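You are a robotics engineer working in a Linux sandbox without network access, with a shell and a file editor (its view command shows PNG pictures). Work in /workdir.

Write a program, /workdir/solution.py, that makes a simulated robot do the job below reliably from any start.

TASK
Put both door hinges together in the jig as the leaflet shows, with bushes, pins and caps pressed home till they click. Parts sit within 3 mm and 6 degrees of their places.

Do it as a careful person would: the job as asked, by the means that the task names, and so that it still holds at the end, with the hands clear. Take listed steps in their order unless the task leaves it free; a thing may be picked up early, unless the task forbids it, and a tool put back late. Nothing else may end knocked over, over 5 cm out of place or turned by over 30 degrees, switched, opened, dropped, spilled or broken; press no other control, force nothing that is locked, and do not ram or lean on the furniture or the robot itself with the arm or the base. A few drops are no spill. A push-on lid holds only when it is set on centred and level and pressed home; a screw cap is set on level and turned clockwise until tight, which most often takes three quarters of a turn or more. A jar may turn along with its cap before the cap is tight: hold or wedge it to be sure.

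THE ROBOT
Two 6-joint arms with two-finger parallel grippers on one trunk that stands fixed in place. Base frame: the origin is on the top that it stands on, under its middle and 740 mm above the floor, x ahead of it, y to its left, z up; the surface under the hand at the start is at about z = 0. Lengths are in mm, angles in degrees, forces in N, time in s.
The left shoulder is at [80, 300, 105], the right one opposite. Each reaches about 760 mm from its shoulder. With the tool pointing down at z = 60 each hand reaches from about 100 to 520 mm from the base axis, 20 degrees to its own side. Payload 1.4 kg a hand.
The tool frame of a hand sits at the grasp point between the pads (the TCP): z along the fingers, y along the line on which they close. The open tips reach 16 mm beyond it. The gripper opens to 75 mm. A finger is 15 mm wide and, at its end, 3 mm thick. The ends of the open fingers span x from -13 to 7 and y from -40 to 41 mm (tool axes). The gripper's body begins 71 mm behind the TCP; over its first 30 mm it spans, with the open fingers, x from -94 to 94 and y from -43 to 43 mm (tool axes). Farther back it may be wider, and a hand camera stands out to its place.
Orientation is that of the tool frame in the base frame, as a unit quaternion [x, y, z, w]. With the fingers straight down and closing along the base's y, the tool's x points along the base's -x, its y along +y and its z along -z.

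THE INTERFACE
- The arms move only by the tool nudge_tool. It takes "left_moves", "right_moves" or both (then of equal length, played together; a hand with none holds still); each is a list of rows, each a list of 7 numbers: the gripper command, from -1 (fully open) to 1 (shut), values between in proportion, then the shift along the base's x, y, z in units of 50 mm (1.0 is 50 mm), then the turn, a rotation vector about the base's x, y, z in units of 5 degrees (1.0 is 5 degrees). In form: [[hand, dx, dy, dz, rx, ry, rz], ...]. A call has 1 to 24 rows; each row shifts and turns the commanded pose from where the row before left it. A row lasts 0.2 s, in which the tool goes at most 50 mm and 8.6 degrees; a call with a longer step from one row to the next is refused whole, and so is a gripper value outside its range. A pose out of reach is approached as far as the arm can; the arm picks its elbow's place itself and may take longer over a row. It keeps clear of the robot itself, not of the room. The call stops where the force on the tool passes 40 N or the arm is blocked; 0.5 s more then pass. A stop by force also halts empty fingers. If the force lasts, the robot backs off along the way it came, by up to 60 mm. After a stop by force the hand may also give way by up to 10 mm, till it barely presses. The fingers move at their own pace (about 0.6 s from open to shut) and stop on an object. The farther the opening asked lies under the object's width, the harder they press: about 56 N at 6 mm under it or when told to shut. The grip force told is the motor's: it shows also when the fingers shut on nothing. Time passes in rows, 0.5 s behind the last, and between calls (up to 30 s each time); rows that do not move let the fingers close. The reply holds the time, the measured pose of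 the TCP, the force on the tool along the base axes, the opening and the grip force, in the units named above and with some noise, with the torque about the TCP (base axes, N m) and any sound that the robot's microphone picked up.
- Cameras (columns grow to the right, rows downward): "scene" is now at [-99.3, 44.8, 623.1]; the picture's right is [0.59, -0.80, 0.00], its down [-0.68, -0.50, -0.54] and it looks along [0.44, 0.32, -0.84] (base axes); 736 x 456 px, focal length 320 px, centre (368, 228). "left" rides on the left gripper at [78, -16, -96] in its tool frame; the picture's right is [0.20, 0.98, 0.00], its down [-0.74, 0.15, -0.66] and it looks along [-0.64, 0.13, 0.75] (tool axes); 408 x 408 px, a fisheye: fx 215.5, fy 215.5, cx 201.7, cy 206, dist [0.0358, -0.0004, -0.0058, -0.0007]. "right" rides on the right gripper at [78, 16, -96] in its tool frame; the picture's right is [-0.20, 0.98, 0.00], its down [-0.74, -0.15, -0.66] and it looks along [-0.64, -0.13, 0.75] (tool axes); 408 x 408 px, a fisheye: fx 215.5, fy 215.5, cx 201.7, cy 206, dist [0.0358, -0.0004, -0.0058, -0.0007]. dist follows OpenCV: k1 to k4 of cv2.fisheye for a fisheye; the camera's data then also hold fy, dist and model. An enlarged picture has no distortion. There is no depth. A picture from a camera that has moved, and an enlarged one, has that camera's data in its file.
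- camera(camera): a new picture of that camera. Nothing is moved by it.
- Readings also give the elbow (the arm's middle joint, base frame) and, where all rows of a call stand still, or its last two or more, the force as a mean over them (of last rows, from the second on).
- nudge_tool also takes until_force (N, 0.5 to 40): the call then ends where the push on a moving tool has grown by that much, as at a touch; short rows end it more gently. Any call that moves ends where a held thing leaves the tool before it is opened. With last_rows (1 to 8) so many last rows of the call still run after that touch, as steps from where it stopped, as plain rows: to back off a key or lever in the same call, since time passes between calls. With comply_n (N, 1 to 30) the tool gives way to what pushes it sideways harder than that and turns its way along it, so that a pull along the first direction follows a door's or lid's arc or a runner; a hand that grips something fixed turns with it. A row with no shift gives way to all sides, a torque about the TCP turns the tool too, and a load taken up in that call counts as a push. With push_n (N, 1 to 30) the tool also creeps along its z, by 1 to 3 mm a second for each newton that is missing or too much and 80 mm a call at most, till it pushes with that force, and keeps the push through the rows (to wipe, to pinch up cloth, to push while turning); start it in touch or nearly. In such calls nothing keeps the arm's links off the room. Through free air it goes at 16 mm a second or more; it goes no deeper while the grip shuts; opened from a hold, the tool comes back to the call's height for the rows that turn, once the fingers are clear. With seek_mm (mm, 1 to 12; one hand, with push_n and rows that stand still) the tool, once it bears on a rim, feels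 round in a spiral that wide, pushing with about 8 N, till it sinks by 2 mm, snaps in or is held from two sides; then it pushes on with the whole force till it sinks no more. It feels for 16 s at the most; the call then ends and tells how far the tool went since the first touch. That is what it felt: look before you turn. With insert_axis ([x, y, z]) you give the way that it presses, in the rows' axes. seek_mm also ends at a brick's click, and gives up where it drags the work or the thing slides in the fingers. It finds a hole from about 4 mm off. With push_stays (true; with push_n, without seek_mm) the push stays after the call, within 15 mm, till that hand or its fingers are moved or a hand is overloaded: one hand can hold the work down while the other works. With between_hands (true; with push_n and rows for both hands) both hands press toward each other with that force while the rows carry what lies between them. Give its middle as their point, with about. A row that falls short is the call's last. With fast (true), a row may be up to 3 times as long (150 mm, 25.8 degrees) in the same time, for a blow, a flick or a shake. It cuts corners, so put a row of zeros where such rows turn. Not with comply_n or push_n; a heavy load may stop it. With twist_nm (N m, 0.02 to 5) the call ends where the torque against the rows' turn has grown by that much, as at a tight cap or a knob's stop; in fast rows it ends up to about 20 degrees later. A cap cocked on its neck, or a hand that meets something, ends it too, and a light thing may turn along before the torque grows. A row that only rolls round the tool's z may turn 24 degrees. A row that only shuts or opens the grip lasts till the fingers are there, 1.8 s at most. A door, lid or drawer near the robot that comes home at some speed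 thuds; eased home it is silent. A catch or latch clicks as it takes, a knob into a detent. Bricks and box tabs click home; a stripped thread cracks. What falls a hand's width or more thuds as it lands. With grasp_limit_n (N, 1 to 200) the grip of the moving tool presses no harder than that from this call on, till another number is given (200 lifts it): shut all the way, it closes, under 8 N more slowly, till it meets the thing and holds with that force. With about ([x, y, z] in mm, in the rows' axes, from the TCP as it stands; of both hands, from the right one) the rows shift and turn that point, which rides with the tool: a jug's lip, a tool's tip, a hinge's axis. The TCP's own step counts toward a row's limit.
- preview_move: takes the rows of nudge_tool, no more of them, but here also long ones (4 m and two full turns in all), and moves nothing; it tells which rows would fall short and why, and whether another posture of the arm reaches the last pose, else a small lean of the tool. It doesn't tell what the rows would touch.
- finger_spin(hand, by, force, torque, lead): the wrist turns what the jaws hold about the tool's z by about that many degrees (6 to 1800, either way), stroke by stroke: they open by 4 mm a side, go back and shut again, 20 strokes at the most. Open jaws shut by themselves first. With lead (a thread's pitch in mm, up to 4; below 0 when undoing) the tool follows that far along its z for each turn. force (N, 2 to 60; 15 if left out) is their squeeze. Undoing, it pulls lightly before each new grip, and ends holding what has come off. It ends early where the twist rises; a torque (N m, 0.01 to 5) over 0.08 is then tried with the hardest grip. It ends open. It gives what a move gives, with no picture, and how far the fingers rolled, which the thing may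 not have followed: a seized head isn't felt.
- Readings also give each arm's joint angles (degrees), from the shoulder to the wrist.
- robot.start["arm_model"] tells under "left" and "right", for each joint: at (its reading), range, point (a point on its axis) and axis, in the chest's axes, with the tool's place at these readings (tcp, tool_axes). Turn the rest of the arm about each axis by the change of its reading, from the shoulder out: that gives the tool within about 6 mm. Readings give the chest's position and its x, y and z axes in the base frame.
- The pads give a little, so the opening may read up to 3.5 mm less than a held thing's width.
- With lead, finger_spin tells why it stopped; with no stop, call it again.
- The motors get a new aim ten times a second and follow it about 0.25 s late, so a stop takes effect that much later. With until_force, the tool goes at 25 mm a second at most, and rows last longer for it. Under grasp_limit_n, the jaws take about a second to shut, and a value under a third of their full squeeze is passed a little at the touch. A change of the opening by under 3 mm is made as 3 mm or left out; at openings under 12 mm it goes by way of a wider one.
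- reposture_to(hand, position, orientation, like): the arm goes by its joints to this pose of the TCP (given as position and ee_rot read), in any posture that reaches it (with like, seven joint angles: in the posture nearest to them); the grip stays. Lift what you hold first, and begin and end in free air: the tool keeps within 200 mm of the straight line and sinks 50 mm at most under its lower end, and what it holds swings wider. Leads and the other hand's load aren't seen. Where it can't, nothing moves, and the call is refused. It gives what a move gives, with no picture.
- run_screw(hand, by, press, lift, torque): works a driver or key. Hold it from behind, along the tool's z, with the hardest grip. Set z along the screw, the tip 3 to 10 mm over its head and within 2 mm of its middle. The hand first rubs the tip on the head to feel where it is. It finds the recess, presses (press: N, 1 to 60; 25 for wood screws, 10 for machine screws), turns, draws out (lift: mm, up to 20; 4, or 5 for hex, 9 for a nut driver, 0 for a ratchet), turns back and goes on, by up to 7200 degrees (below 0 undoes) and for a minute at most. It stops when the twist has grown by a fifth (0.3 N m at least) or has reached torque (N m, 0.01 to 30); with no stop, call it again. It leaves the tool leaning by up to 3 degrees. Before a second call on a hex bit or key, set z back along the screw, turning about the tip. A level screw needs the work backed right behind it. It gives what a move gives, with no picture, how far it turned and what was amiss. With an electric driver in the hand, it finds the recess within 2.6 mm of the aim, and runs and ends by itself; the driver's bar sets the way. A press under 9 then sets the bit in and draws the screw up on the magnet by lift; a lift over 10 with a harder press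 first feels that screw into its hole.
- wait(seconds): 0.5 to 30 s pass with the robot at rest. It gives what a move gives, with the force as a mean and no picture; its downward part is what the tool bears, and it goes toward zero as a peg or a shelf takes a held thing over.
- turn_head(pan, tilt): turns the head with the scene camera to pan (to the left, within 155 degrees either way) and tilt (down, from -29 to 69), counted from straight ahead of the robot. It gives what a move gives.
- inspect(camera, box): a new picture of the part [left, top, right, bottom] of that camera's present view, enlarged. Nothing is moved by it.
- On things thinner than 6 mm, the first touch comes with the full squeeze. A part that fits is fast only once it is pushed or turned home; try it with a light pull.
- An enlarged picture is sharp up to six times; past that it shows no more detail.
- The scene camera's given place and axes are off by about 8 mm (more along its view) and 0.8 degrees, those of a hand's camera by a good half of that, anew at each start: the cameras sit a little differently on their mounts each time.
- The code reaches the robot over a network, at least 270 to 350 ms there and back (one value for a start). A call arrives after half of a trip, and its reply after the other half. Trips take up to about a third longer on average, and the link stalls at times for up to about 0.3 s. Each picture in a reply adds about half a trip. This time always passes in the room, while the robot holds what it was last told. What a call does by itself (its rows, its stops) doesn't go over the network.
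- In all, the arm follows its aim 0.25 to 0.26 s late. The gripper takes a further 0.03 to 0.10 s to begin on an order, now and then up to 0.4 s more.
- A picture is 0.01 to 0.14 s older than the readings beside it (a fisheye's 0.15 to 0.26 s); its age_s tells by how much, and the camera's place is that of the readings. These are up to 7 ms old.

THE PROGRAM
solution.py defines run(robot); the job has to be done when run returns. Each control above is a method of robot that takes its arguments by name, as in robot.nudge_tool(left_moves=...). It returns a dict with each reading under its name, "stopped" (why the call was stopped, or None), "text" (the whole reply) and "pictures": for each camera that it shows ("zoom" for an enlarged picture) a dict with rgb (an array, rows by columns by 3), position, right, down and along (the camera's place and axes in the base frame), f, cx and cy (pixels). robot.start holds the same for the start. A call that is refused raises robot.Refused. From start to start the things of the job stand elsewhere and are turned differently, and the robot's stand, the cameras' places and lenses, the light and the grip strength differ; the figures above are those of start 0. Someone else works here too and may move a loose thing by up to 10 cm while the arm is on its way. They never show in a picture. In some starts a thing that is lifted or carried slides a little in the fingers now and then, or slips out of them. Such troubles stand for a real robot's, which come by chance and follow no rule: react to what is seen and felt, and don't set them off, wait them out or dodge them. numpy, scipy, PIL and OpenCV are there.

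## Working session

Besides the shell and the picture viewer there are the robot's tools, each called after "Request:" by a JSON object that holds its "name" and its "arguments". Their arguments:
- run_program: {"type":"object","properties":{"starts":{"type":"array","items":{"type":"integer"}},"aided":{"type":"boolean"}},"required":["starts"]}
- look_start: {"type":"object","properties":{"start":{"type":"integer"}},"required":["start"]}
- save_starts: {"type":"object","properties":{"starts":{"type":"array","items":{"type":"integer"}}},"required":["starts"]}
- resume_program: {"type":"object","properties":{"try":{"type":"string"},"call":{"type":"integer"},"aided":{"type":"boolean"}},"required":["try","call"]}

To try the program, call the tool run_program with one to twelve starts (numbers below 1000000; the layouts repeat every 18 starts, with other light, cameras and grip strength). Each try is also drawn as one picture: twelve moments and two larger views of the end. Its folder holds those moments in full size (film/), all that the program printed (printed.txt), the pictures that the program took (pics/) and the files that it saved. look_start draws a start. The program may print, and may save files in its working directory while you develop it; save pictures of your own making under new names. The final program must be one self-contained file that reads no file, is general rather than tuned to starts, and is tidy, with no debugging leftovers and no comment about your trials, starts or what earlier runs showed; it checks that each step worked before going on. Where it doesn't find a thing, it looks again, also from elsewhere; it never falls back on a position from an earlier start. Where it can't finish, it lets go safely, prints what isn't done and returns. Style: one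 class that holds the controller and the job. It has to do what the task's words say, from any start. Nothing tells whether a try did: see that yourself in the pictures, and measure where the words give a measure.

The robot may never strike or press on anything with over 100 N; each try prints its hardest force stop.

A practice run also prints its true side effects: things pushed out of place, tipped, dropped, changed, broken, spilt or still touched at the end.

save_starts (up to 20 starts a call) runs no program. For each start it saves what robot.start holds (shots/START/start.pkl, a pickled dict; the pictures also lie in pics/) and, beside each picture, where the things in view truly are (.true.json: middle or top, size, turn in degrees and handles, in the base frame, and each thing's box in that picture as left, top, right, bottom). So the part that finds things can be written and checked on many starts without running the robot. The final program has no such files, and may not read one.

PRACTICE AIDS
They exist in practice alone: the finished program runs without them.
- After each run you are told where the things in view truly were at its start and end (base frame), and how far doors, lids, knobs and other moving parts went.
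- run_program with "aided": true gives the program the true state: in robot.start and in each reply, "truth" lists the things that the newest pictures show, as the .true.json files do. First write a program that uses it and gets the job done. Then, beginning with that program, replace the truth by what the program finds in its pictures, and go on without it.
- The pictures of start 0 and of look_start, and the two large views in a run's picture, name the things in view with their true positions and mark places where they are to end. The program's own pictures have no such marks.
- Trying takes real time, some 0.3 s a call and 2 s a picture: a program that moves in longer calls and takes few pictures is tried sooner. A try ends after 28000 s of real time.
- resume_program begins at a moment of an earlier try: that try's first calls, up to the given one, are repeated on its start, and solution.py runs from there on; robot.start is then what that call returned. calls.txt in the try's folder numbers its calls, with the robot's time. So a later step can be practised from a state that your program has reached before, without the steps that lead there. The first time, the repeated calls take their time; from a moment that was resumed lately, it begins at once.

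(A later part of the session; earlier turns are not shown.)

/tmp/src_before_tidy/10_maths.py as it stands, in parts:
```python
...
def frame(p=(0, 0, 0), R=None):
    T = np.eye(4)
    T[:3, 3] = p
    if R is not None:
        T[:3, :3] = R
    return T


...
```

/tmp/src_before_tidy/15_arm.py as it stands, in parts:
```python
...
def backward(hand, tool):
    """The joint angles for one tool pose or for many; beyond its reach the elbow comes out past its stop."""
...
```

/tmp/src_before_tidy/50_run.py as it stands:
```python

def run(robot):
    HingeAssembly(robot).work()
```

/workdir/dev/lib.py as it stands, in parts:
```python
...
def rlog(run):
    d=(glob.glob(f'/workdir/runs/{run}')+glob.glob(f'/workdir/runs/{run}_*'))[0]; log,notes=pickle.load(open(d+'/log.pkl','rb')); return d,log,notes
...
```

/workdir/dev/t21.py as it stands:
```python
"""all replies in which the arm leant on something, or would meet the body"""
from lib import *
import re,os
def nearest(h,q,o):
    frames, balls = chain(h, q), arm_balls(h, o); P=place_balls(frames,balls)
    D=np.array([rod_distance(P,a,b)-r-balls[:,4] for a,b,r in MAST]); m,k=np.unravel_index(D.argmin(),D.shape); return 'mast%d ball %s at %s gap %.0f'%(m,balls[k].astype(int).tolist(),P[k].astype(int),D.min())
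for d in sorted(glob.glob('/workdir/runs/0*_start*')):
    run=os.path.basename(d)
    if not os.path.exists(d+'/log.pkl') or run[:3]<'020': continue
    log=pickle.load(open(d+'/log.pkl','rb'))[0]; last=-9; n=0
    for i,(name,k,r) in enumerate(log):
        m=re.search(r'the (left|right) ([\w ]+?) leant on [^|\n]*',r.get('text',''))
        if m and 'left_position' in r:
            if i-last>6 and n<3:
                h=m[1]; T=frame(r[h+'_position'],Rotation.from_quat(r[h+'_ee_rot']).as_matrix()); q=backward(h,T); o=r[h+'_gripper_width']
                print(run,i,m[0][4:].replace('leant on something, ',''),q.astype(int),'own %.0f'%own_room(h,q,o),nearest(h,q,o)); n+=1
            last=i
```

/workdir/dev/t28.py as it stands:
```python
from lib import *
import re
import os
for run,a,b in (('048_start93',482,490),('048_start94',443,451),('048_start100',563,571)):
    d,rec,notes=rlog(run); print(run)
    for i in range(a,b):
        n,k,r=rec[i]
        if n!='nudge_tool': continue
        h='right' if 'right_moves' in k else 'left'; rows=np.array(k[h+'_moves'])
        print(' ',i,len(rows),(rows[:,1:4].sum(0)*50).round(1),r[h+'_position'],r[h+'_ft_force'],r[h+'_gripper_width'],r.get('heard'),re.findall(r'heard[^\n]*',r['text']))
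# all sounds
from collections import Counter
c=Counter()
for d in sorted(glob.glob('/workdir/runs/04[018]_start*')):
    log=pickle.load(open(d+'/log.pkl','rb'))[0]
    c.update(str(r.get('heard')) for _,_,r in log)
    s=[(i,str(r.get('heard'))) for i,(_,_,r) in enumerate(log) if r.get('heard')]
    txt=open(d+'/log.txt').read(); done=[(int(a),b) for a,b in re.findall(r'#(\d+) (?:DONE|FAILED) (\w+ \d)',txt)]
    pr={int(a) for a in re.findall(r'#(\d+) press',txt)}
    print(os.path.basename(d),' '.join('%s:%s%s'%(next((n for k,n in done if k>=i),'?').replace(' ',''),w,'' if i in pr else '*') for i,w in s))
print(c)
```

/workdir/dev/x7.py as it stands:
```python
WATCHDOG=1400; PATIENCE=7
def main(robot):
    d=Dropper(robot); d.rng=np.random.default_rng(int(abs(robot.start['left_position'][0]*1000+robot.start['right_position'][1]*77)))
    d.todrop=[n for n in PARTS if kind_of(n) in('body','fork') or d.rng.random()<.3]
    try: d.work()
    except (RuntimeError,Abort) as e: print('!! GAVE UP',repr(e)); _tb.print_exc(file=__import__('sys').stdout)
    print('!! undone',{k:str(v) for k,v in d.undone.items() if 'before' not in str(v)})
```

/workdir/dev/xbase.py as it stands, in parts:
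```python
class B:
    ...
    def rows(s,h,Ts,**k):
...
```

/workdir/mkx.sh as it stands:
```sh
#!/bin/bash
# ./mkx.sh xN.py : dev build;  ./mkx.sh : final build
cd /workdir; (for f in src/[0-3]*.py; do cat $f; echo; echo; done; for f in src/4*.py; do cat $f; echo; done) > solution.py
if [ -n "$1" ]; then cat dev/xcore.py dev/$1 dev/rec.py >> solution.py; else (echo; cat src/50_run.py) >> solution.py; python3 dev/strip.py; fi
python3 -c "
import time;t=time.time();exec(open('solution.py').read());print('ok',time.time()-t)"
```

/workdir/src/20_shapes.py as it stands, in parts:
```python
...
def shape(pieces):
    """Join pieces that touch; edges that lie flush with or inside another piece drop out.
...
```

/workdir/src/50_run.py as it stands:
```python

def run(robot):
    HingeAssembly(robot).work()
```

Request:
{"name": "run_program", "arguments": {"starts": [97,98,99,101,102,103,111,114,118,125,129,136]}}

```text
start 97: the program ran to its end; ended at 576 s after 394 calls; force stops 0; side effects: none; picture: runs/050_start97/film.png
truly, at the start (base frame, mm): body leaf middle [139.0, 60.0, 22.0], turned 77.0 degrees; forked door leaf middle [315.0, 62.0, 33.0], turned 58.0 degrees; stop roller middle [186.0, 610.0, 28.0], turned -57.0 degrees; body leaf middle [196.0, -79.0, 22.0], turned 55.0 degrees; forked door leaf middle [297.0, -38.0, 33.0], turned 73.0 degrees; stop roller middle [119.0, 566.0, 28.0], turned -57.0 degrees; hinge bush middle [159.0, 652.0, 36.0], turned -57.0 degrees; hinge pin middle [132.0, 694.0, 32.0], turned -57.0 degrees; roller cap middle [213.0, 567.0, 29.0], turned -57.0 degrees; hinge bush middle [92.0, 608.0, 36.0], turned -57.0 degrees; hinge pin middle [65.0, 651.0, 32.0], turned -57.0 degrees; roller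 cap middle [146.0, 524.0, 29.0], turned -57.0 degrees; hinge parts board middle [139.0, 609.0, 15.0], turned 123.0 degrees
truly, at the end (base frame, mm): body leaf middle [190.0, 240.0, 40.0], turned 90.0 degrees; forked door leaf middle [228.0, 240.0, 45.0], turned 90.0 degrees; stop roller middle [238.0, 240.0, 62.0], turned -129.0 degrees; body leaf middle [190.0, 360.0, 40.0], turned 90.0 degrees; forked door leaf middle [228.0, 360.0, 45.0], turned 90.0 degrees; stop roller middle [238.0, 359.0, 62.0], turned -101.0 degrees; hinge pin middle [210.0, 240.0, 40.0], turned -140.0 degrees; roller cap middle [238.0, 240.0, 75.0], turned -141.0 degrees; hinge pin middle [210.0, 360.0, 40.0], turned -110.0 degrees; roller cap middle [238.0, 360.0, 75.0], turned -100.0 degrees; work gloves middle [-149.0, 762.0, 13.0], turned 82.0 degrees; hinge parts board middle [139.0, 609.0, 15.0], turned 123.0 degrees; leaflet middle [-145.0, 291.0, 133.0], turned 87.0 degrees
!! undone {}
real 486 s, cpu 68 s, 395 calls

start 98: the program ran to its end; ended at 403 s after 282 calls; force stops 0; side effects: none; picture: runs/050_start98/film.png
truly, at the start (base frame, mm): body leaf middle [275.0, 7.0, 22.0], turned -96.0 degrees; forked door leaf middle [155.0, -16.0, 33.0], turned -91.0 degrees; stop roller middle [122.0, -463.0, 28.0], turned 77.0 degrees; body leaf middle [251.0, 95.0, 22.0], turned -77.0 degrees; forked door leaf middle [105.0, 102.0, 33.0], turned -110.0 degrees; stop roller middle [200.0, -481.0, 28.0], turned 77.0 degrees; hinge bush middle [111.0, -512.0, 36.0], turned 77.0 degrees; hinge pin middle [100.0, -560.0, 32.0], turned 77.0 degrees; roller cap middle [133.0, -414.0, 29.0], turned 77.0 degrees; hinge bush middle [189.0, -529.0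, 36.0], turned 77.0 degrees; hinge pin middle [178.0, -578.0, 32.0], turned 77.0 degrees; roller cap middle [211.0, -432.0, 29.0], turned 77.0 degrees; leaflet middle [486.0, -148.0, 133.0], turned -83.0 degrees; hinge parts board middle [155.0, -496.0, 15.0], turned -103.0 degrees; work gloves middle [499.0, -662.0, 13.0], turned -98.0 degrees
truly, at the end (base frame, mm): body leaf middle [160.0, -140.0, 40.0], turned -90.0 degrees; forked door leaf middle [171.0, 38.0, 33.0], turned -113.0 degrees; stop roller middle [112.0, -140.0, 62.0], turned -156.0 degrees; body leaf middle [160.0, -260.0, 40.0], turned -90.0 degrees; forked door leaf middle [122.0, -140.0, 45.0], turned -90.0 degrees; stop roller middle [200.0, -480.0, 28.0], turned 77.0 degrees; hinge pin middle [140.0, -140.0, 40.0], turned -157.0 degrees; roller cap middle [112.0, -140.0, 75.0], turned 133.0 degrees; hinge bush middle [140.0, -260.0, 36.0], turned 34.0 degrees; hinge pin middle [178.0, -578.0, 32.0], turned 77.0 degrees; roller cap middle [211.0, -432.0, 29.0], turned 77.0 degrees; hinge parts board middle [155.0, -496.0, 15.0], turned -103.0 degrees; work gloves middle [499.0, -662.0, 13.0], turned -98.0 degrees
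!! undone {'fork 1': 'the block that an arm stands on takes up its seat'}
real 364 s, cpu 52 s, 283 calls

start 99: the program ran to its end; ended at 601 s after 398 calls; force stops 0; side effects: none; picture: runs/050_start99/film.png
truly, at the start (base frame, mm): body leaf middle [81.0, 80.0, 22.0], turned 92.0 degrees; forked door leaf middle [366.0, 108.0, 33.0], turned 95.0 degrees; stop roller middle [301.0, 545.0, 28.0], turned -105.0 degrees; body leaf middle [199.0, 45.0, 22.0], turned 60.0 degrees; forked door leaf middle [344.0, 17.0, 33.0], turned 100.0 degrees; stop roller middle [224.0, 566.0, 28.0], turned -105.0 degrees; hinge bush middle [314.0, 594.0, 36.0], turned -105.0 degrees; hinge pin middle [327.0, 642.0, 32.0], turned -105.0 degrees; roller cap middle [289.0, 497.0, 29.0], turned -105.0 degrees; hinge bush middle [237.0, 614.0, 36.0], turned -105.0 degrees; hinge pin middle [250.0, 662.0, 32.0], turned -105.0 degrees; roller cap middle [211.0, 517.0, 29.0], turned -105.0 degrees; hinge parts board middle [269.0, 580.0, 15.0], turned 75.0 degrees
truly, at the end (base frame, mm): body leaf middle [190.0, 240.0, 40.0], turned 90.0 degrees; forked door leaf middle [228.0, 360.0, 45.0], turned 90.0 degrees; stop roller middle [238.0, 360.0, 62.0], turned -111.0 degrees; body leaf middle [190.0, 360.0, 40.0], turned 90.0 degrees; forked door leaf middle [228.0, 240.0, 45.0], turned 90.0 degrees; stop roller middle [238.0, 240.0, 62.0], turned -161.0 degrees; hinge bush middle [210.0, 360.0, 36.0], turned -102.0 degrees; hinge pin middle [210.0, 360.0, 40.0], turned -112.0 degrees; roller cap middle [238.0, 360.0, 75.0], turned -121.0 degrees; hinge pin middle [210.0, 240.0, 40.0], turned -172.0 degrees; roller cap middle [238.0,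 240.0, 75.0], turned -171.0 degrees; work gloves middle [-149.0, 762.0, 13.0], turned 82.0 degrees; hinge parts board middle [270.0, 579.0, 15.0], turned 75.0 degrees; leaflet middle [-137.0, 275.0, 133.0], turned 93.0 degrees
!! undone {}
real 492 s, cpu 68 s, 399 calls

start 101: the program ran to its end; ended at 630 s after 435 calls; force stops 0; side effects: none; picture: runs/050_start101/film.png
truly, at the start (base frame, mm): body leaf middle [174.0, 105.0, 22.0], turned 66.0 degrees; forked door leaf middle [332.0, 110.0, 33.0], turned 92.0 degrees; stop roller middle [399.0, 577.0, 28.0], turned -84.0 degrees; body leaf middle [104.0, -35.0, 22.0], turned 56.0 degrees; forked door leaf middle [336.0, -27.0, 33.0], turned 109.0 degrees; stop roller middle [320.0, 569.0, 28.0], turned -84.0 degrees; hinge bush middle [394.0, 627.0, 36.0], turned -84.0 degrees; hinge pin middle [389.0, 677.0, 32.0], turned -84.0 degrees; roller cap middle [405.0, 527.0, 29.0], turned -84.0 degrees; hinge bush middle [315.0, 619.0, 36.0], turned -84.0 degrees; hinge pin middle [310.0, 668.0, 32.0], turned -84.0 degrees; roller cap middle [325.0, 519.0, 29.0], turned -84.0 degrees; hinge parts board middle [357.0, 598.0, 15.0], turned 96.0 degrees; work gloves middle [-149.0, 762.0, 13.0], turned 82.0 degrees; leaflet middle [-155.0, 385.0, 133.0], turned 91.0 degrees
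truly, at the end (base frame, mm): body leaf middle [190.0, 360.0, 40.0], turned 90.0 degrees; forked door leaf middle [228.0, 360.0, 45.0], turned 90.0 degrees; stop roller middle [237.0, 360.0, 62.0], turned 19.0 degrees; body leaf middle [190.0, 240.0, 40.0], turned 90.0 degrees; forked door leaf middle [228.0, 240.0, 45.0], turned 90.0 degrees; stop roller middle [238.0, 240.0, 62.0], turned -31.0 degrees; hinge bush middle [210.0, 360.0, 36.0], turned -142.0 degrees; hinge pin middle [210.0, 240.0, 40.0], turned -131.0 degrees; roller cap middle [238.0, 360.0, 75.0], turned 159.0 degrees; hinge bush middle [210.0, 240.0, 36.0], turned -135.0 degrees; hinge pin middle [210.0, 360.0, 40.0], turned -91.0 degrees; roller cap middle [238.0, 240.0, 75.0], turned -131.0 degrees; work gloves middle [-149.0, 762.0, 13.0], turned 82.0 degrees; leaflet middle [-155.0, 385.0, 133.0], turned 91.0 degrees
!! undone {}
real 512 s, cpu 72 s, 436 calls

start 102: the program ran to its end; ended at 657 s after 415 calls; force stops 0; side effects: none; picture: runs/050_start102/film.png
truly, at the start (base frame, mm): body leaf middle [265.0, 413.0, 22.0], turned -80.0 degrees; forked door leaf middle [-21.0, 438.0, 33.0], turned -117.0 degrees; stop roller middle [194.0, -65.0, 28.0], turned 95.0 degrees; body leaf middle [230.0, 509.0, 22.0], turned -87.0 degrees; forked door leaf middle [137.0, 430.0, 33.0], turned -70.0 degrees; stop roller middle [274.0, -58.0, 28.0], turned 95.0 degrees; hinge bush middle [199.0, -115.0, 36.0], turned 95.0 degrees; hinge pin middle [203.0, -165.0, 32.0], turned 95.0 degrees; roller cap middle [189.0, -15.0, 29.0], turned 95.0 degrees; hinge bush middle [278.0, -107.0, 36.0], turned 95.0 degrees; hinge pin middle [283.0, -157.0, 32.0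], turned 95.0 degrees; roller cap middle [269.0, -8.0, 29.0], turned 95.0 degrees; work gloves middle [499.0, -262.0, 13.0], turned -98.0 degrees; leaflet middle [477.0, 322.0, 133.0], turned -97.0 degrees; hinge parts board middle [236.0, -86.0, 15.0], turned -85.0 degrees; pencil middle [530.0, -700.0, 4.0], turned -76.0 degrees
truly, at the end (base frame, mm): body leaf middle [160.0, 260.0, 40.0], turned -90.0 degrees; forked door leaf middle [-21.0, 438.0, 33.0], turned -117.0 degrees; stop roller middle [194.0, -65.0, 28.0], turned 95.0 degrees; body leaf middle [160.0, 140.0, 40.0], turned -90.0 degrees; forked door leaf middle [122.0, 140.0, 45.0], turned -90.0 degrees; stop roller middle [112.0, 140.0, 62.0], turned 19.0 degrees; hinge bush middle [140.0, 260.0, 36.0], turned -68.0 degrees; hinge pin middle [203.0, -165.0, 32.0], turned 95.0 degrees; roller cap middle [112.0, 140.0, 75.0], turned 110.0 degrees; hinge pin middle [140.0, 140.0, 40.0], turned 150.0 degrees; roller cap middle [269.0, -8.0, 29.0], turned 95.0 degrees; pencil middle [530.0, -700.0, 4.0], turned -76.0 degrees
!! undone {'fork 0': 'the block that an arm stands on takes up its seat'}
real 646 s, cpu 134 s, 416 calls

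start 103: the program ran to its end; ended at 564 s after 404 calls; force stops 0; side effects: none; picture: runs/050_start103/film.png
truly, at the start (base frame, mm): body leaf middle [85.0, -476.0, 22.0], turned 111.0 degrees; forked door leaf middle [374.0, -377.0, 33.0], turned 61.0 degrees; stop roller middle [282.0, 28.0, 28.0], turned -88.0 degrees; body leaf middle [215.0, -462.0, 22.0], turned 94.0 degrees; forked door leaf middle [224.0, -563.0, 33.0], turned 76.0 degrees; stop roller middle [203.0, 25.0, 28.0], turned -88.0 degrees; hinge bush middle [281.0, 78.0, 36.0], turned -88.0 degrees; hinge pin middle [279.0, 128.0, 32.0], turned -88.0 degrees; roller cap middle [284.0, -22.0, 29.0], turned -88.0 degrees; hinge bush middle [201.0, 75.0, 36.0], turned -88.0 degrees; hinge pin middle [199.0, 125.0, 32.0], turned -88.0 degrees; roller cap middle [204.0, -25.0, 29.0], turned -88.0 degrees; hinge parts board middle [242.0, 52.0, 15.0], turned 92.0 degrees
truly, at the end (base frame, mm): body leaf middle [190.0, -310.0, 40.0], turned 90.0 degrees; forked door leaf middle [228.0, -190.0, 45.0], turned 90.0 degrees; stop roller middle [238.0, -190.0, 62.0], turned -20.0 degrees; body leaf middle [190.0, -190.0, 40.0], turned 90.0 degrees; forked door leaf middle [228.0, -310.0, 45.0], turned 90.0 degrees; stop roller middle [238.0, -309.0, 62.0], turned -179.0 degrees; hinge pin middle [210.0, -190.0, 40.0], turned -139.0 degrees; roller cap middle [238.0, -310.0, 75.0], turned -160.0 degrees; hinge pin middle [210.0, -310.0, 40.0], turned 161.0 degrees; roller cap middle [238.0, -190.0, 75.0], turned -120.0 degrees
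!! undone {}
real 490 s, cpu 70 s, 405 calls

start 111: the program ran to its end; ended at 888 s after 554 calls; force stops 0; side effects: none; picture: runs/050_start111/film.png
truly, at the start (base frame, mm): body leaf middle [130.0, 27.0, 22.0], turned -47.0 degrees; forked door leaf middle [-114.0, -151.0, 33.0], turned -73.0 degrees; stop roller middle [289.0, -498.0, 28.0], turned 145.0 degrees; body leaf middle [44.0, 134.0, 22.0], turned -87.0 degrees; forked door leaf middle [-181.0, -50.0, 33.0], turned -23.0 degrees; stop roller middle [335.0, -432.0, 28.0], turned 145.0 degrees; hinge bush middle [330.0, -527.0, 36.0], turned 145.0 degrees; hinge pin middle [372.0, -555.0, 32.0], turned 145.0 degrees; roller cap middle [248.0, -470.0, 29.0], turned 145.0 degrees; hinge bush middle [376.0, -461.0, 36.0], turned 145.0 degrees; hinge pin middle [417.0, -489.0, 32.0], turned 145.0 degrees; roller cap middle [294.0, -404.0, 29.0], turned 145.0 degrees; hinge parts board middle [333.0, -479.0, 15.0], turned -35.0 degrees; leaflet middle [341.0, 90.0, 133.0], turned -37.0 degrees
truly, at the end (base frame, mm): body leaf middle [226.0, -212.0, 40.0], turned -45.0 degrees; forked door leaf middle [115.0, -155.0, 45.0], turned -45.0 degrees; stop roller middle [192.0, -246.0, 62.0], turned -111.0 degrees; body leaf middle [141.0, -128.0, 40.0], turned -45.0 degrees; forked door leaf middle [199.0, -239.0, 45.0], turned -45.0 degrees; stop roller middle [108.0, -162.0, 62.0], turned -142.0 degrees; hinge pin middle [127.0, -142.0, 40.0], turned -121.0 degrees; roller cap middle [108.0, -162.0, 75.0], turned -122.0 degrees; hinge pin middle [212.0, -226.0, 40.0], turned 179.0 degrees; roller cap middle [192.0, -246.0, 75.0], turned 168.0 degrees; hinge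 parts board middle [333.0, -479.0, 15.0], turned -35.0 degrees
!! undone {}
real 774 s, cpu 185 s, 555 calls

start 114: the program ran to its end; ended at 653 s after 425 calls; force stops 0; side effects: none; picture: runs/050_start114/film.png
truly, at the start (base frame, mm): body leaf middle [185.0, 45.0, 22.0], turned -61.0 degrees; forked door leaf middle [78.0, -74.0, 33.0], turned -53.0 degrees; stop roller middle [335.0, -469.0, 28.0], turned 108.0 degrees; body leaf middle [35.0, 133.0, 22.0], turned -17.0 degrees; forked door leaf middle [-84.0, -122.0, 33.0], turned -75.0 degrees; stop roller middle [411.0, -445.0, 28.0], turned 108.0 degrees; hinge bush middle [350.0, -517.0, 36.0], turned 108.0 degrees; hinge pin middle [365.0, -564.0, 32.0], turned 108.0 degrees; roller cap middle [320.0, -421.0, 29.0], turned 108.0 degrees; hinge bush middle [426.0, -492.0, 36.0], turned 108.0 degrees; hinge pin middle [441.0, -540.0, 32.0], turned 108.0 degrees; roller cap middle [396.0, -397.0, 29.0], turned 108.0 degrees; hinge parts board middle [380.0, -481.0, 15.0], turned -72.0 degrees; leaflet middle [523.0, -7.0, 133.0], turned -39.0 degrees
truly, at the end (base frame, mm): body leaf middle [297.0, -213.0, 40.0], turned -45.0 degrees; forked door leaf middle [185.0, -154.0, 45.0], turned -45.0 degrees; stop roller middle [178.0, -161.0, 62.0], turned 164.0 degrees; body leaf middle [212.0, -128.0, 40.0], turned -45.0 degrees; forked door leaf middle [270.0, -239.0, 45.0], turned -45.0 degrees; stop roller middle [263.0, -247.0, 62.0], turned -117.0 degrees; hinge pin middle [198.0, -141.0, 40.0], turned -168.0 degrees; roller cap middle [263.0, -246.0, 76.0], turned 144.0 degrees; hinge pin middle [283.0, -227.0, 40.0], turned 153.0 degrees; roller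 cap middle [178.0, -161.0, 76.0], turned 153.0 degrees; hinge parts board middle [380.0, -481.0, 15.0], turned -72.0 degrees
!! undone {}
real 543 s, cpu 80 s, 426 calls

start 118: the program ran to its end; ended at 810 s after 537 calls; force stops 0; side effects: none; picture: runs/050_start118/film.png
truly, at the start (base frame, mm): body leaf middle [114.0, 33.0, 22.0], turned -6.0 degrees; forked door leaf middle [-84.0, -102.0, 33.0], turned -20.0 degrees; stop roller middle [316.0, -465.0, 28.0], turned 160.0 degrees; body leaf middle [70.0, 140.0, 22.0], turned -48.0 degrees; stop roller middle [343.0, -390.0, 28.0], turned 160.0 degrees; hinge bush middle [363.0, -482.0, 36.0], turned 160.0 degrees; hinge pin middle [410.0, -499.0, 32.0], turned 160.0 degrees; roller cap middle [269.0, -448.0, 29.0], turned 160.0 degrees; hinge bush middle [390.0, -407.0, 36.0], turned 160.0 degrees; hinge pin middle [437.0, -424.0, 32.0], turned 160.0 degrees; roller cap middle [296.0, -373.0, 29.0], turned 160.0 degrees; hinge parts board middle [353.0, -436.0, 15.0], turned -20.0 degrees; leaflet middle [420.0, 4.0, 133.0], turned -47.0 degrees
truly, at the end (base frame, mm): body leaf middle [141.0, -128.0, 40.0], turned -45.0 degrees; forked door leaf middle [199.0, -239.0, 45.0], turned -46.0 degrees; stop roller middle [107.0, -162.0, 62.0], turned -104.0 degrees; body leaf middle [226.0, -213.0, 40.0], turned -45.0 degrees; forked door leaf middle [115.0, -155.0, 45.0], turned -45.0 degrees; stop roller middle [192.0, -246.0, 62.0], turned -105.0 degrees; hinge pin middle [127.0, -142.0, 40.0], turned -114.0 degrees; roller cap middle [192.0, -246.0, 75.0], turned -176.0 degrees; hinge bush middle [127.0, -142.0, 36.0], turned 174.0 degrees; hinge pin middle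 [212.0, -226.0, 40.0], turned -174.0 degrees; roller cap middle [107.0, -162.0, 75.0], turned -125.0 degrees; hinge parts board middle [353.0, -436.0, 15.0], turned -20.0 degrees
!! undone {}
real 626 s, cpu 100 s, 538 calls

start 125: the program ran to its end; ended at 629 s after 433 calls; force stops 0; side effects: none; picture: runs/050_start125/film.png
truly, at the start (base frame, mm): body leaf middle [117.0, -56.0, 22.0], turned -41.0 degrees; forked door leaf middle [2.0, -174.0, 33.0], turned -22.0 degrees; stop roller middle [408.0, -436.0, 28.0], turned 131.0 degrees; body leaf middle [155.0, 124.0, 22.0], turned -50.0 degrees; forked door leaf middle [-71.0, -70.0, 33.0], turned -46.0 degrees; stop roller middle [468.0, -383.0, 28.0], turned 131.0 degrees; hinge bush middle [441.0, -473.0, 36.0], turned 131.0 degrees; hinge pin middle [473.0, -511.0, 32.0], turned 131.0 degrees; roller cap middle [375.0, -398.0, 29.0], turned 131.0 degrees; hinge bush middle [501.0, -421.0, 36.0], turned 131.0 degrees; hinge pin middle [534.0, -458.0, 32.0], turned 131.0 degrees; roller cap middle [435.0, -345.0, 29.0], turned 131.0 degrees; leaflet middle [514.0, 8.0, 133.0], turned -42.0 degrees; hinge parts board middle [454.0, -428.0, 15.0], turned -49.0 degrees
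truly, at the end (base frame, mm): body leaf middle [212.0, -127.0, 40.0], turned -45.0 degrees; forked door leaf middle [185.0, -154.0, 45.0], turned -45.0 degrees; stop roller middle [178.0, -161.0, 62.0], turned 173.0 degrees; body leaf middle [297.0, -213.0, 40.0], turned -45.0 degrees; forked door leaf middle [270.0, -239.0, 45.0], turned -45.0 degrees; stop roller middle [263.0, -246.0, 62.0], turned 65.0 degrees; hinge pin middle [283.0, -226.0, 40.0], turned -176.0 degrees; roller cap middle [263.0, -246.0, 75.0], turned 154.0 degrees; hinge pin middle [198.0, -141.0, 40.0], turned -175.0 degrees; roller cap middle [178.0, -161.0, 75.0], turned 165.0 degrees; hinge parts board middle [454.0, -428.0, 15.0], turned -49.0 degrees
!! undone {}
real 515 s, cpu 74 s, 434 calls

start 129: the program ran to its end; ended at 737 s after 518 calls; force stops 0; side effects: none; picture: runs/050_start129/film.png
truly, at the start (base frame, mm): body leaf middle [130.0, 27.0, 22.0], turned -47.0 degrees; forked door leaf middle [-114.0, -151.0, 33.0], turned -73.0 degrees; stop roller middle [289.0, -498.0, 28.0], turned 145.0 degrees; body leaf middle [44.0, 134.0, 22.0], turned -87.0 degrees; forked door leaf middle [-181.0, -50.0, 33.0], turned -23.0 degrees; stop roller middle [335.0, -432.0, 28.0], turned 145.0 degrees; hinge bush middle [330.0, -527.0, 36.0], turned 145.0 degrees; hinge pin middle [372.0, -555.0, 32.0], turned 145.0 degrees; roller cap middle [248.0, -470.0, 29.0], turned 145.0 degrees; hinge bush middle [376.0, -461.0, 36.0], turned 145.0 degrees; hinge pin middle [417.0, -489.0, 32.0], turned 145.0 degrees; roller cap middle [294.0, -404.0, 29.0], turned 145.0 degrees; hinge parts board middle [333.0, -479.0, 15.0], turned -35.0 degrees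; leaflet middle [341.0, 90.0, 133.0], turned -37.0 degrees
truly, at the end (base frame, mm): body leaf middle [226.0, -213.0, 40.0], turned -45.0 degrees; forked door leaf middle [115.0, -154.0, 45.0], turned -45.0 degrees; stop roller middle [193.0, -246.0, 62.0], turned -93.0 degrees; body leaf middle [141.0, -128.0, 40.0], turned -45.0 degrees; forked door leaf middle [200.0, -239.0, 45.0], turned -45.0 degrees; stop roller middle [108.0, -162.0, 62.0], turned -126.0 degrees; hinge pin middle [127.0, -142.0, 40.0], turned -136.0 degrees; roller cap middle [192.0, -246.0, 75.0], turned -166.0 degrees; hinge pin middle [212.0, -226.0, 40.0], turned -176.0 degrees; roller cap middle [108.0, -162.0, 75.0], turned -145.0 degrees; hinge parts board middle [333.0, -479.0, 15.0], turned -35.0 degrees; leaflet middle [341.0, 90.0, 133.0], turned -37.0 degrees
!! undone {}
real 597 s, cpu 92 s, 519 calls

start 136: the program ran to its end; ended at 790 s after 521 calls; force stops 0; side effects: none; picture: runs/050_start136/film.png
truly, at the start (base frame, mm): body leaf middle [114.0, 33.0, 22.0], turned -6.0 degrees; forked door leaf middle [-84.0, -102.0, 33.0], turned -20.0 degrees; stop roller middle [316.0, -465.0, 28.0], turned 160.0 degrees; body leaf middle [70.0, 140.0, 22.0], turned -48.0 degrees; stop roller middle [343.0, -390.0, 28.0], turned 160.0 degrees; hinge bush middle [363.0, -482.0, 36.0], turned 160.0 degrees; hinge pin middle [410.0, -499.0, 32.0], turned 160.0 degrees; roller cap middle [269.0, -448.0, 29.0], turned 160.0 degrees; hinge bush middle [390.0, -407.0, 36.0], turned 160.0 degrees; hinge pin middle [437.0, -424.0, 32.0], turned 160.0 degrees; roller cap middle [296.0, -373.0, 29.0], turned 160.0 degrees; hinge parts board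 middle [353.0, -436.0, 15.0], turned -20.0 degrees; leaflet middle [420.0, 4.0, 133.0], turned -47.0 degrees
truly, at the end (base frame, mm): body leaf middle [141.0, -128.0, 40.0], turned -45.0 degrees; forked door leaf middle [199.0, -239.0, 45.0], turned -45.0 degrees; stop roller middle [192.0, -246.0, 62.0], turned -95.0 degrees; body leaf middle [226.0, -213.0, 40.0], turned -45.0 degrees; forked door leaf middle [114.0, -155.0, 45.0], turned -45.0 degrees; stop roller middle [107.0, -162.0, 62.0], turned -114.0 degrees; hinge pin middle [212.0, -226.0, 40.0], turned -154.0 degrees; roller cap middle [192.0, -246.0, 75.0], turned -154.0 degrees; hinge bush middle [127.0, -142.0, 36.0], turned 165.0 degrees; hinge pin middle [127.0, -142.0, 40.0], turned -134.0 degrees; roller cap middle [108.0, -162.0, 76.0], turned -125.0 degrees; hinge parts board middle [353.0, -436.0, 15.0], turned -20.0 degrees
!! undone {}
real 633 s, cpu 107 s, 522 calls
```

```bash
cd /workdir && cat dev/x8.py; ls -d runs/03[3-9]*; for d in runs/035* runs/036*; do echo == $d; grep -E '^!!|pick' $d/log.txt | cut -c1-170 | head -12; done; cat dev/x6.py | tail -12
```

```text
WATCHDOG=600; PATIENCE=3
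class Probe(Dev):
    def way_in(s,name):
        return [s.seat(name)@frame(p) for p in((-s.sx*.9,-8,2),(-s.sx*.9,18,2.5),(-s.sx*.9,18,15),(-s.sx*.9,18,50))]
    def host(s,name): return 'jig'
    def install(s,hand,name,turn):
        W=s.way_in(name); T=lambda P: P@s.pose(hand,name)
        s.go(hand,T(W[3])); s.watch_seat(hand,name)
        for k in(2,1): s.settle(hand,T(s.way_in(name)[k]),1); s.watch_seat(hand,name)
        for y in(14,10,7,4,1,-2,-5,-8):
            s.line(hand,T(s.seat(name)@frame((-s.sx*.9,y,2.5))),2.5,push=0)
            print('!! aim',y,'got',s.off_seat(name)[0],s.state[hand+'_ft_force'])
            if s.off_seat(name)[0][1]-y>9: break
        s.watch_seat(hand,name); s.picture('scene'); s.ask('camera',camera=hand); raise Abort('done')
def main(robot):
    d=Probe(robot); d.survey()
    for h in SIDE: d.choose_rest(h)
    k=int(d.foot_room('fork 1',0)<d.foot_room('fork 0',0)); d.sx=STATIONS[k]
    try: d.fit('fork %d'%k)
    except (RuntimeError,Abort) as e: print('!! END',repr(e))
runs/033_start44
runs/033_start48
runs/034_start44
runs/034_start48
runs/035_start44
runs/035_start48
runs/036_start44
runs/037_start36
runs/037_start37
runs/037_start38
runs/037_start40
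runs/037_start41
runs/037_start43
runs/038_start36
runs/038_start37
runs/038_start39
runs/038_start42
runs/038_start45
runs/038_start47
runs/039_start54
runs/039_start55
runs/039_start56
runs/039_start57
runs/039_start58
runs/039_start59
runs/039_start60
runs/039_start61
runs/039_start63
runs/039_start64
runs/039_start65
runs/039_start67
== runs/035_start44
#9 pick fork 1 right 20.789556905414244 30.0 [-11.77  11.77  89.44]
#26 pick fork 1 right 27.77973925913662 30.0 [-15.69  15.69  89.  ]
!! aim 14 got [-0.82 16.25 10.3 ] [3.1, -0.4, -1.7]
!! aim 10 got [-0.33 13.12  8.95] [4.0, 0.8, -1.0]
!! aim 7 got [-0.37 12.37  8.59] [2.5, 0.3, -2.2]
!! END Abort('done')
== runs/035_start48
#103 pick fork 0 left 35.47843036464416 30.0 [  0.   0. -90.]
#124 pick fork 0 left 22.79282982353543 30.0 [-15.69  15.69  89.  ]
!! aim 14 got [-0.06 15.61  9.58] [3.4, 0.4, -0.6]
!! aim 10 got [ 0.48 14.16  9.36] [1.9, -0.4, -1.4]
!! aim 7 got [ 0.96 13.01  9.14] [1.3, 0.7, -1.0]
!! END Abort('done')
== runs/036_start44
#9 pick fork 1 right 12.81798348766371 30.0 [ 0.  0. 90.]
#26 pick fork 1 right 16.0049810443903 30.0 [-3.93  3.93 89.94]
!! aim 14 got [-54.93  14.69   3.51] [2.1, -0.1, -2.1]
!! aim 10 got [-54.69  12.09   2.99] [3.0, 0.2, -0.9]
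!! aim 7 got [-55.48  12.07   3.62] [3.1, -0.2, -0.5]
!! aim 4 got [-55.69  11.79   3.9 ] [6.8, -0.1, 0.7]
!! aim 1 got [-56.2   11.89   4.1 ] [3.9, -3.0, -0.8]
!! END Abort('done')
        p=np.array(tip,float)-R@(0,0,16); way=np.array(way,float)
        rows=[[1,*((p+Z*90-T[:3,3])/50),*(rotvec(R@T[:3,:3].T)/5)],[1,0,0,-1.8,0,0,0]]+[[1,*(way*step/50),0,0,0]]*n
        t=robot.preview_move(left_moves=[[float(v) for v in r] for r in rows])['text']
        m=re.search(r"\(row (\d+): ([^;]*); short by ([\d.]+) mm",t)
        print(tip,way,m and (m[1],m[2],tip+way*(step*(int(m[1])-2)-float(m[3]))))
    for z in (25,45):
        for y in (-215,-240): probe((125,y,z),pointing(-130,35),-X)
        for x in (60,85): probe((x,-170,z),pointing(-90,45),-Y)
    probe((60,-220,85),pointing(-90,40),-Z); probe((80,-220,85),pointing(-90,40),-Z)
    for x in range(92,116,3): probe((x,-225,80),pointing(-110,35),-Z)
    for y in range(-204,-180,3): probe((70,y,80),pointing(-90,40),-Z)
    for z in (25,45,80): probe((0,115,z),pointing(-100,10),-Y,22,4)
```

View /workdir/runs/050_start98/film.png

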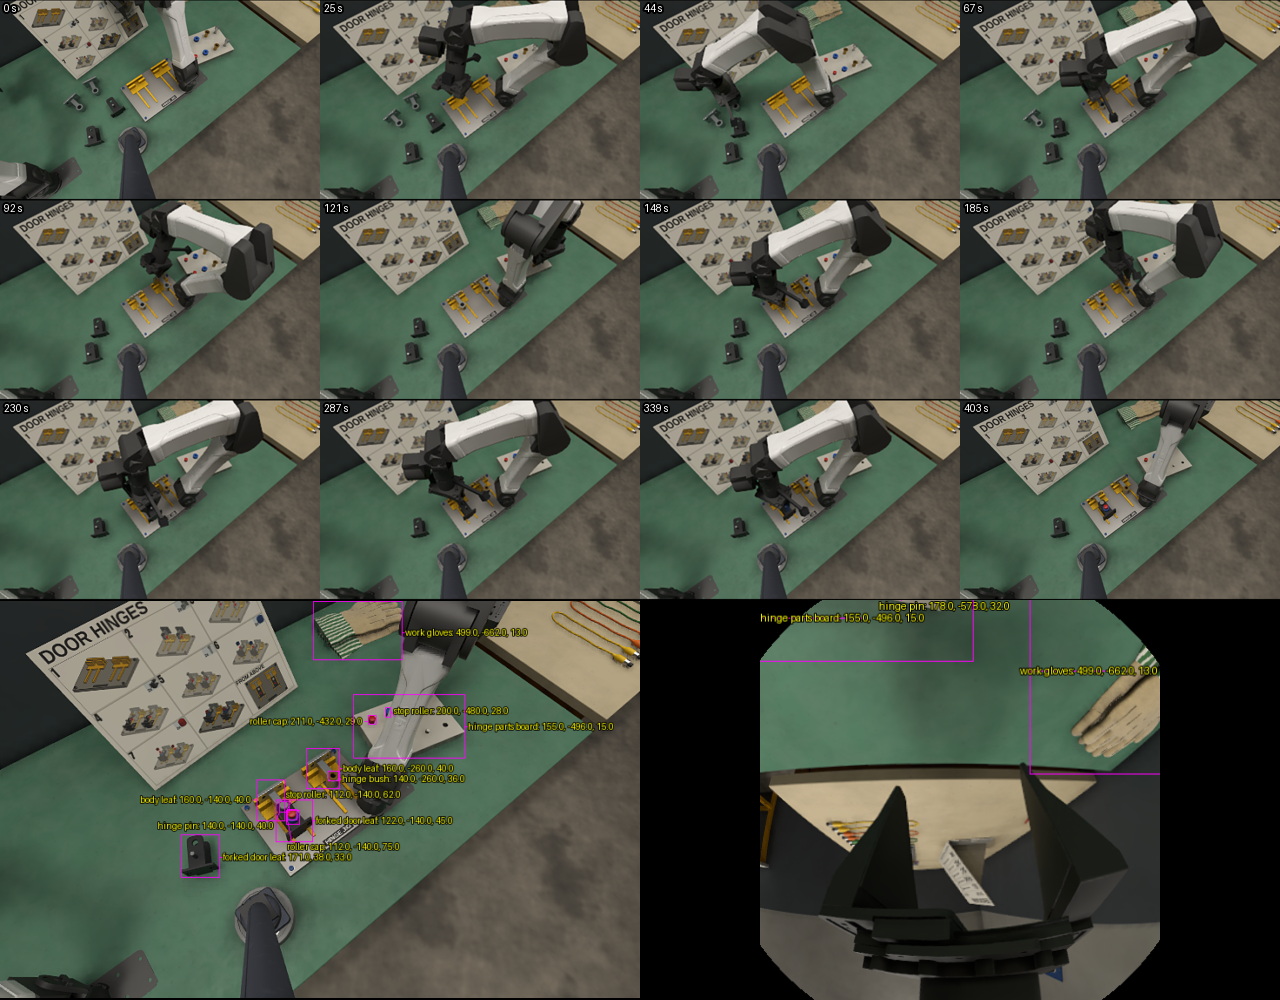

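```bash
cd /workdir/dev && cat > t30.py <<'E'
from lib import *
import re
for run in ('036_start44','035_start44'):
    d,rec,notes=rlog(run); print(run,len(rec))
    for i in range(len(rec)-12,len(rec)):
        n,k,r=rec[i]
        if n!='nudge_tool': print(i,n); continue
        h='right' if 'right_moves' in k else 'left'; rows=np.array(k[h+'_moves'])
        print(' ',i,len(rows),(rows[:,1:4].sum(0)*50).round(1),r[h+'_position'],r[h+'_ft_force'],r[h+'_moment'],np.round(backward(h,frame(r[h+'_position'],Rotation.from_quat(r[h+'_ee_rot']).as_matrix()))),re.findall(r'the \w+ [\w ]+ leant[^\n]*',r['text']))
E
python3 t30.py | cut -c1-200; ls ../runs/036_start44/pics | tail -8; python3 - <<'E'
import cv2,glob,numpy as np
fs=sorted(glob.glob('/workdir/runs/036_start44/pics/*.png'))[-3:]
ims=[cv2.imread(f) for f in fs]; ims=[cv2.resize(i,None,fx=430/i.shape[0],fy=430/i.shape[0]) for i in ims]
m=np.hstack(ims); cv2.imwrite('/workdir/view/a.png',cv2.resize(m,None,fx=min(1,1400/m.shape[1]),fy=min(1,1400/m.shape[1])))
E
```

```text
036_start44 54
  42 1 [4.1 4.4 4.7] [150.3, -196.3, 75.5] [-3.8, -0.1, -4.1] [0.05, -0.11, -0.06] [ 32. -21.  44.  69.   6.  31.] []
43 inspect
  44 3 [ -3.8  -5.3 -17. ] [150.6, -196.7, 63.5] [-0.2, 0.5, -0.6] [0.0, -0.02, 0.01] [ 32. -20.  46.  66.   6.  32.] []
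45 inspect
  46 2 [-9.2  0.9  3.5] [145.1, -196.0, 65.2] [2.1, -0.1, -2.1] [0.03, -0.08, 0.02] [ 33. -22.  47.  66.   6.  33.] []
  47 2 [-3.9 -0.  -0.1] [142.2, -196.2, 64.7] [3.0, 0.2, -0.9] [-0.02, 0.0, 0.1] [ 34. -23.  47.  66.   6.  33.] []
  48 2 [-3.8  1.1  0.4] [141.5, -195.5, 65.4] [3.1, -0.2, -0.5] [-0.09, 0.03, 0.07] [ 34. -24.  47.  66.   6.  33.] []
  49 3 [-3.3  0.  -0.4] [140.7, -195.2, 65.7] [6.8, -0.1, 0.7] [0.0, 0.04, 0.14] [ 35. -24.  48.  66.   6.  34.] []
  50 4 [-3.1  0.2  0.2] [140.2, -194.4, 65.9] [3.9, -3.0, -0.8] [0.07, -0.02, 0.18] [ 35. -25.  48.  66.   5.  34.] []
51 inspect
52 inspect
53 camera
035_start44 52
  40 9 [ -1.1   0.1 -42.4] [156.0, -216.7, 70.6] [0.3, 1.3, 0.0] [0.05, 0.0, -0.02] [20. -8. 40. 73. 11. 19.] []
  41 1 [-0.2  0.6  0.1] [155.9, -216.3, 70.0] [0.2, -0.6, -2.1] [0.0, -0.04, 0.01] [20. -7. 40. 73. 11. 19.] []
  42 1 [ 0.1 -0.2  0.6] [155.3, -216.9, 69.6] [2.8, -1.4, -3.2] [0.05, -0.07, -0.01] [20. -7. 41. 73. 11. 19.] []
43 inspect
  44 8 [ -2.7 -38.8   0.2] [156.1, -254.2, 67.8] [-0.6, 1.7, -2.0] [0.08, -0.11, -0.07] [10. -9. 42. 74.  7.  9.] []
45 inspect
  46 3 [-6.1  1.9 -0.1] [151.5, -253.1, 68.3] [3.1, -0.4, -1.7] [0.04, -0.04, 0.06] [ 11. -11.  43.  74.   7.  10.] []
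  47 3 [-4.5  0.8  0.4] [148.5, -253.4, 66.8] [4.0, 0.8, -1.0] [0.03, -0.07, 0.0] [ 11. -12.  44.  74.   7.  10.] []
  48 3 [-3.1  1.   0.1] [147.5, -253.4, 66.5] [2.5, 0.3, -2.2] [0.03, -0.09, 0.01] [ 11. -13.  45.  74.   7.  10.] []
49 inspect
50 inspect
51 camera
056_zoom.json
056_zoom.png
063_zoom.json
063_zoom.png
064_zoom.json
064_zoom.png
065_right.json
065_right.png
```

View /workdir/view/a.png

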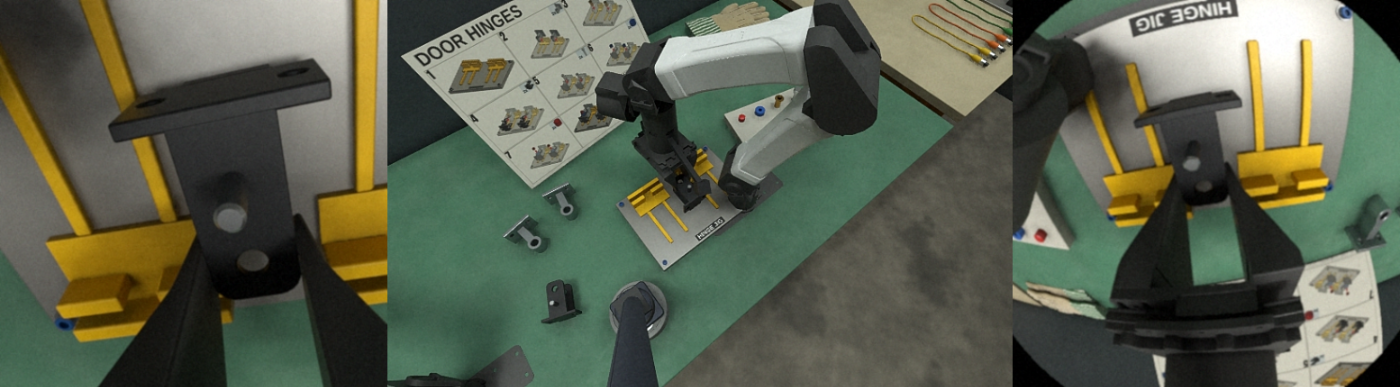

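```bash
cd /workdir && for d in runs/050_*; do echo "$d $(grep -c '!! ' $d/log.txt) $(grep '!! ' $d/log.txt | grep -v undone | sed 's/!! //; s/ the / /g' | cut -c1-50 | tr '\n' ';' | cut -c1-420)"; done; cd dev; python3 t21.py 2>&1 | grep -E "^050" | cut -c1-170 | head; python3 t28.py >/dev/null; sed -i "s/04\[018\]_start/050_start/" t28.py; python3 t28.py | grep '\*' | cut -c1-150
```

```text
runs/050_start101 1 
runs/050_start102 4 #108 body 1 body 1 isn't where it was;#133 body 1 body 1 slipped out;#145 body 1 body 1 slipped out;
runs/050_start103 1 
runs/050_start111 2 #187 body 0 body 0 slipped out;
runs/050_start114 1 
runs/050_start118 1 
runs/050_start125 1 
runs/050_start129 2 #265 fork 1 left arm finds no path;
runs/050_start136 4 #47 body 0 body 0 isn't where it was;#178 fork 1 left arm has no room there;#326 unseen body 1 0;
runs/050_start97 1 
runs/050_start98 1 
runs/050_start99 1 
050_start114 bush0:snap bush1:snap pin0:snap pin1:snap cap0:snap* cap1:snap*
050_start136 bush0:snap bush1:snap pin0:snap pin1:snap cap0:snap* cap1:snap
```

```bash
cd /workdir && ./mkx.sh x7.py
```

```text
ok 0.5372257232666016
```

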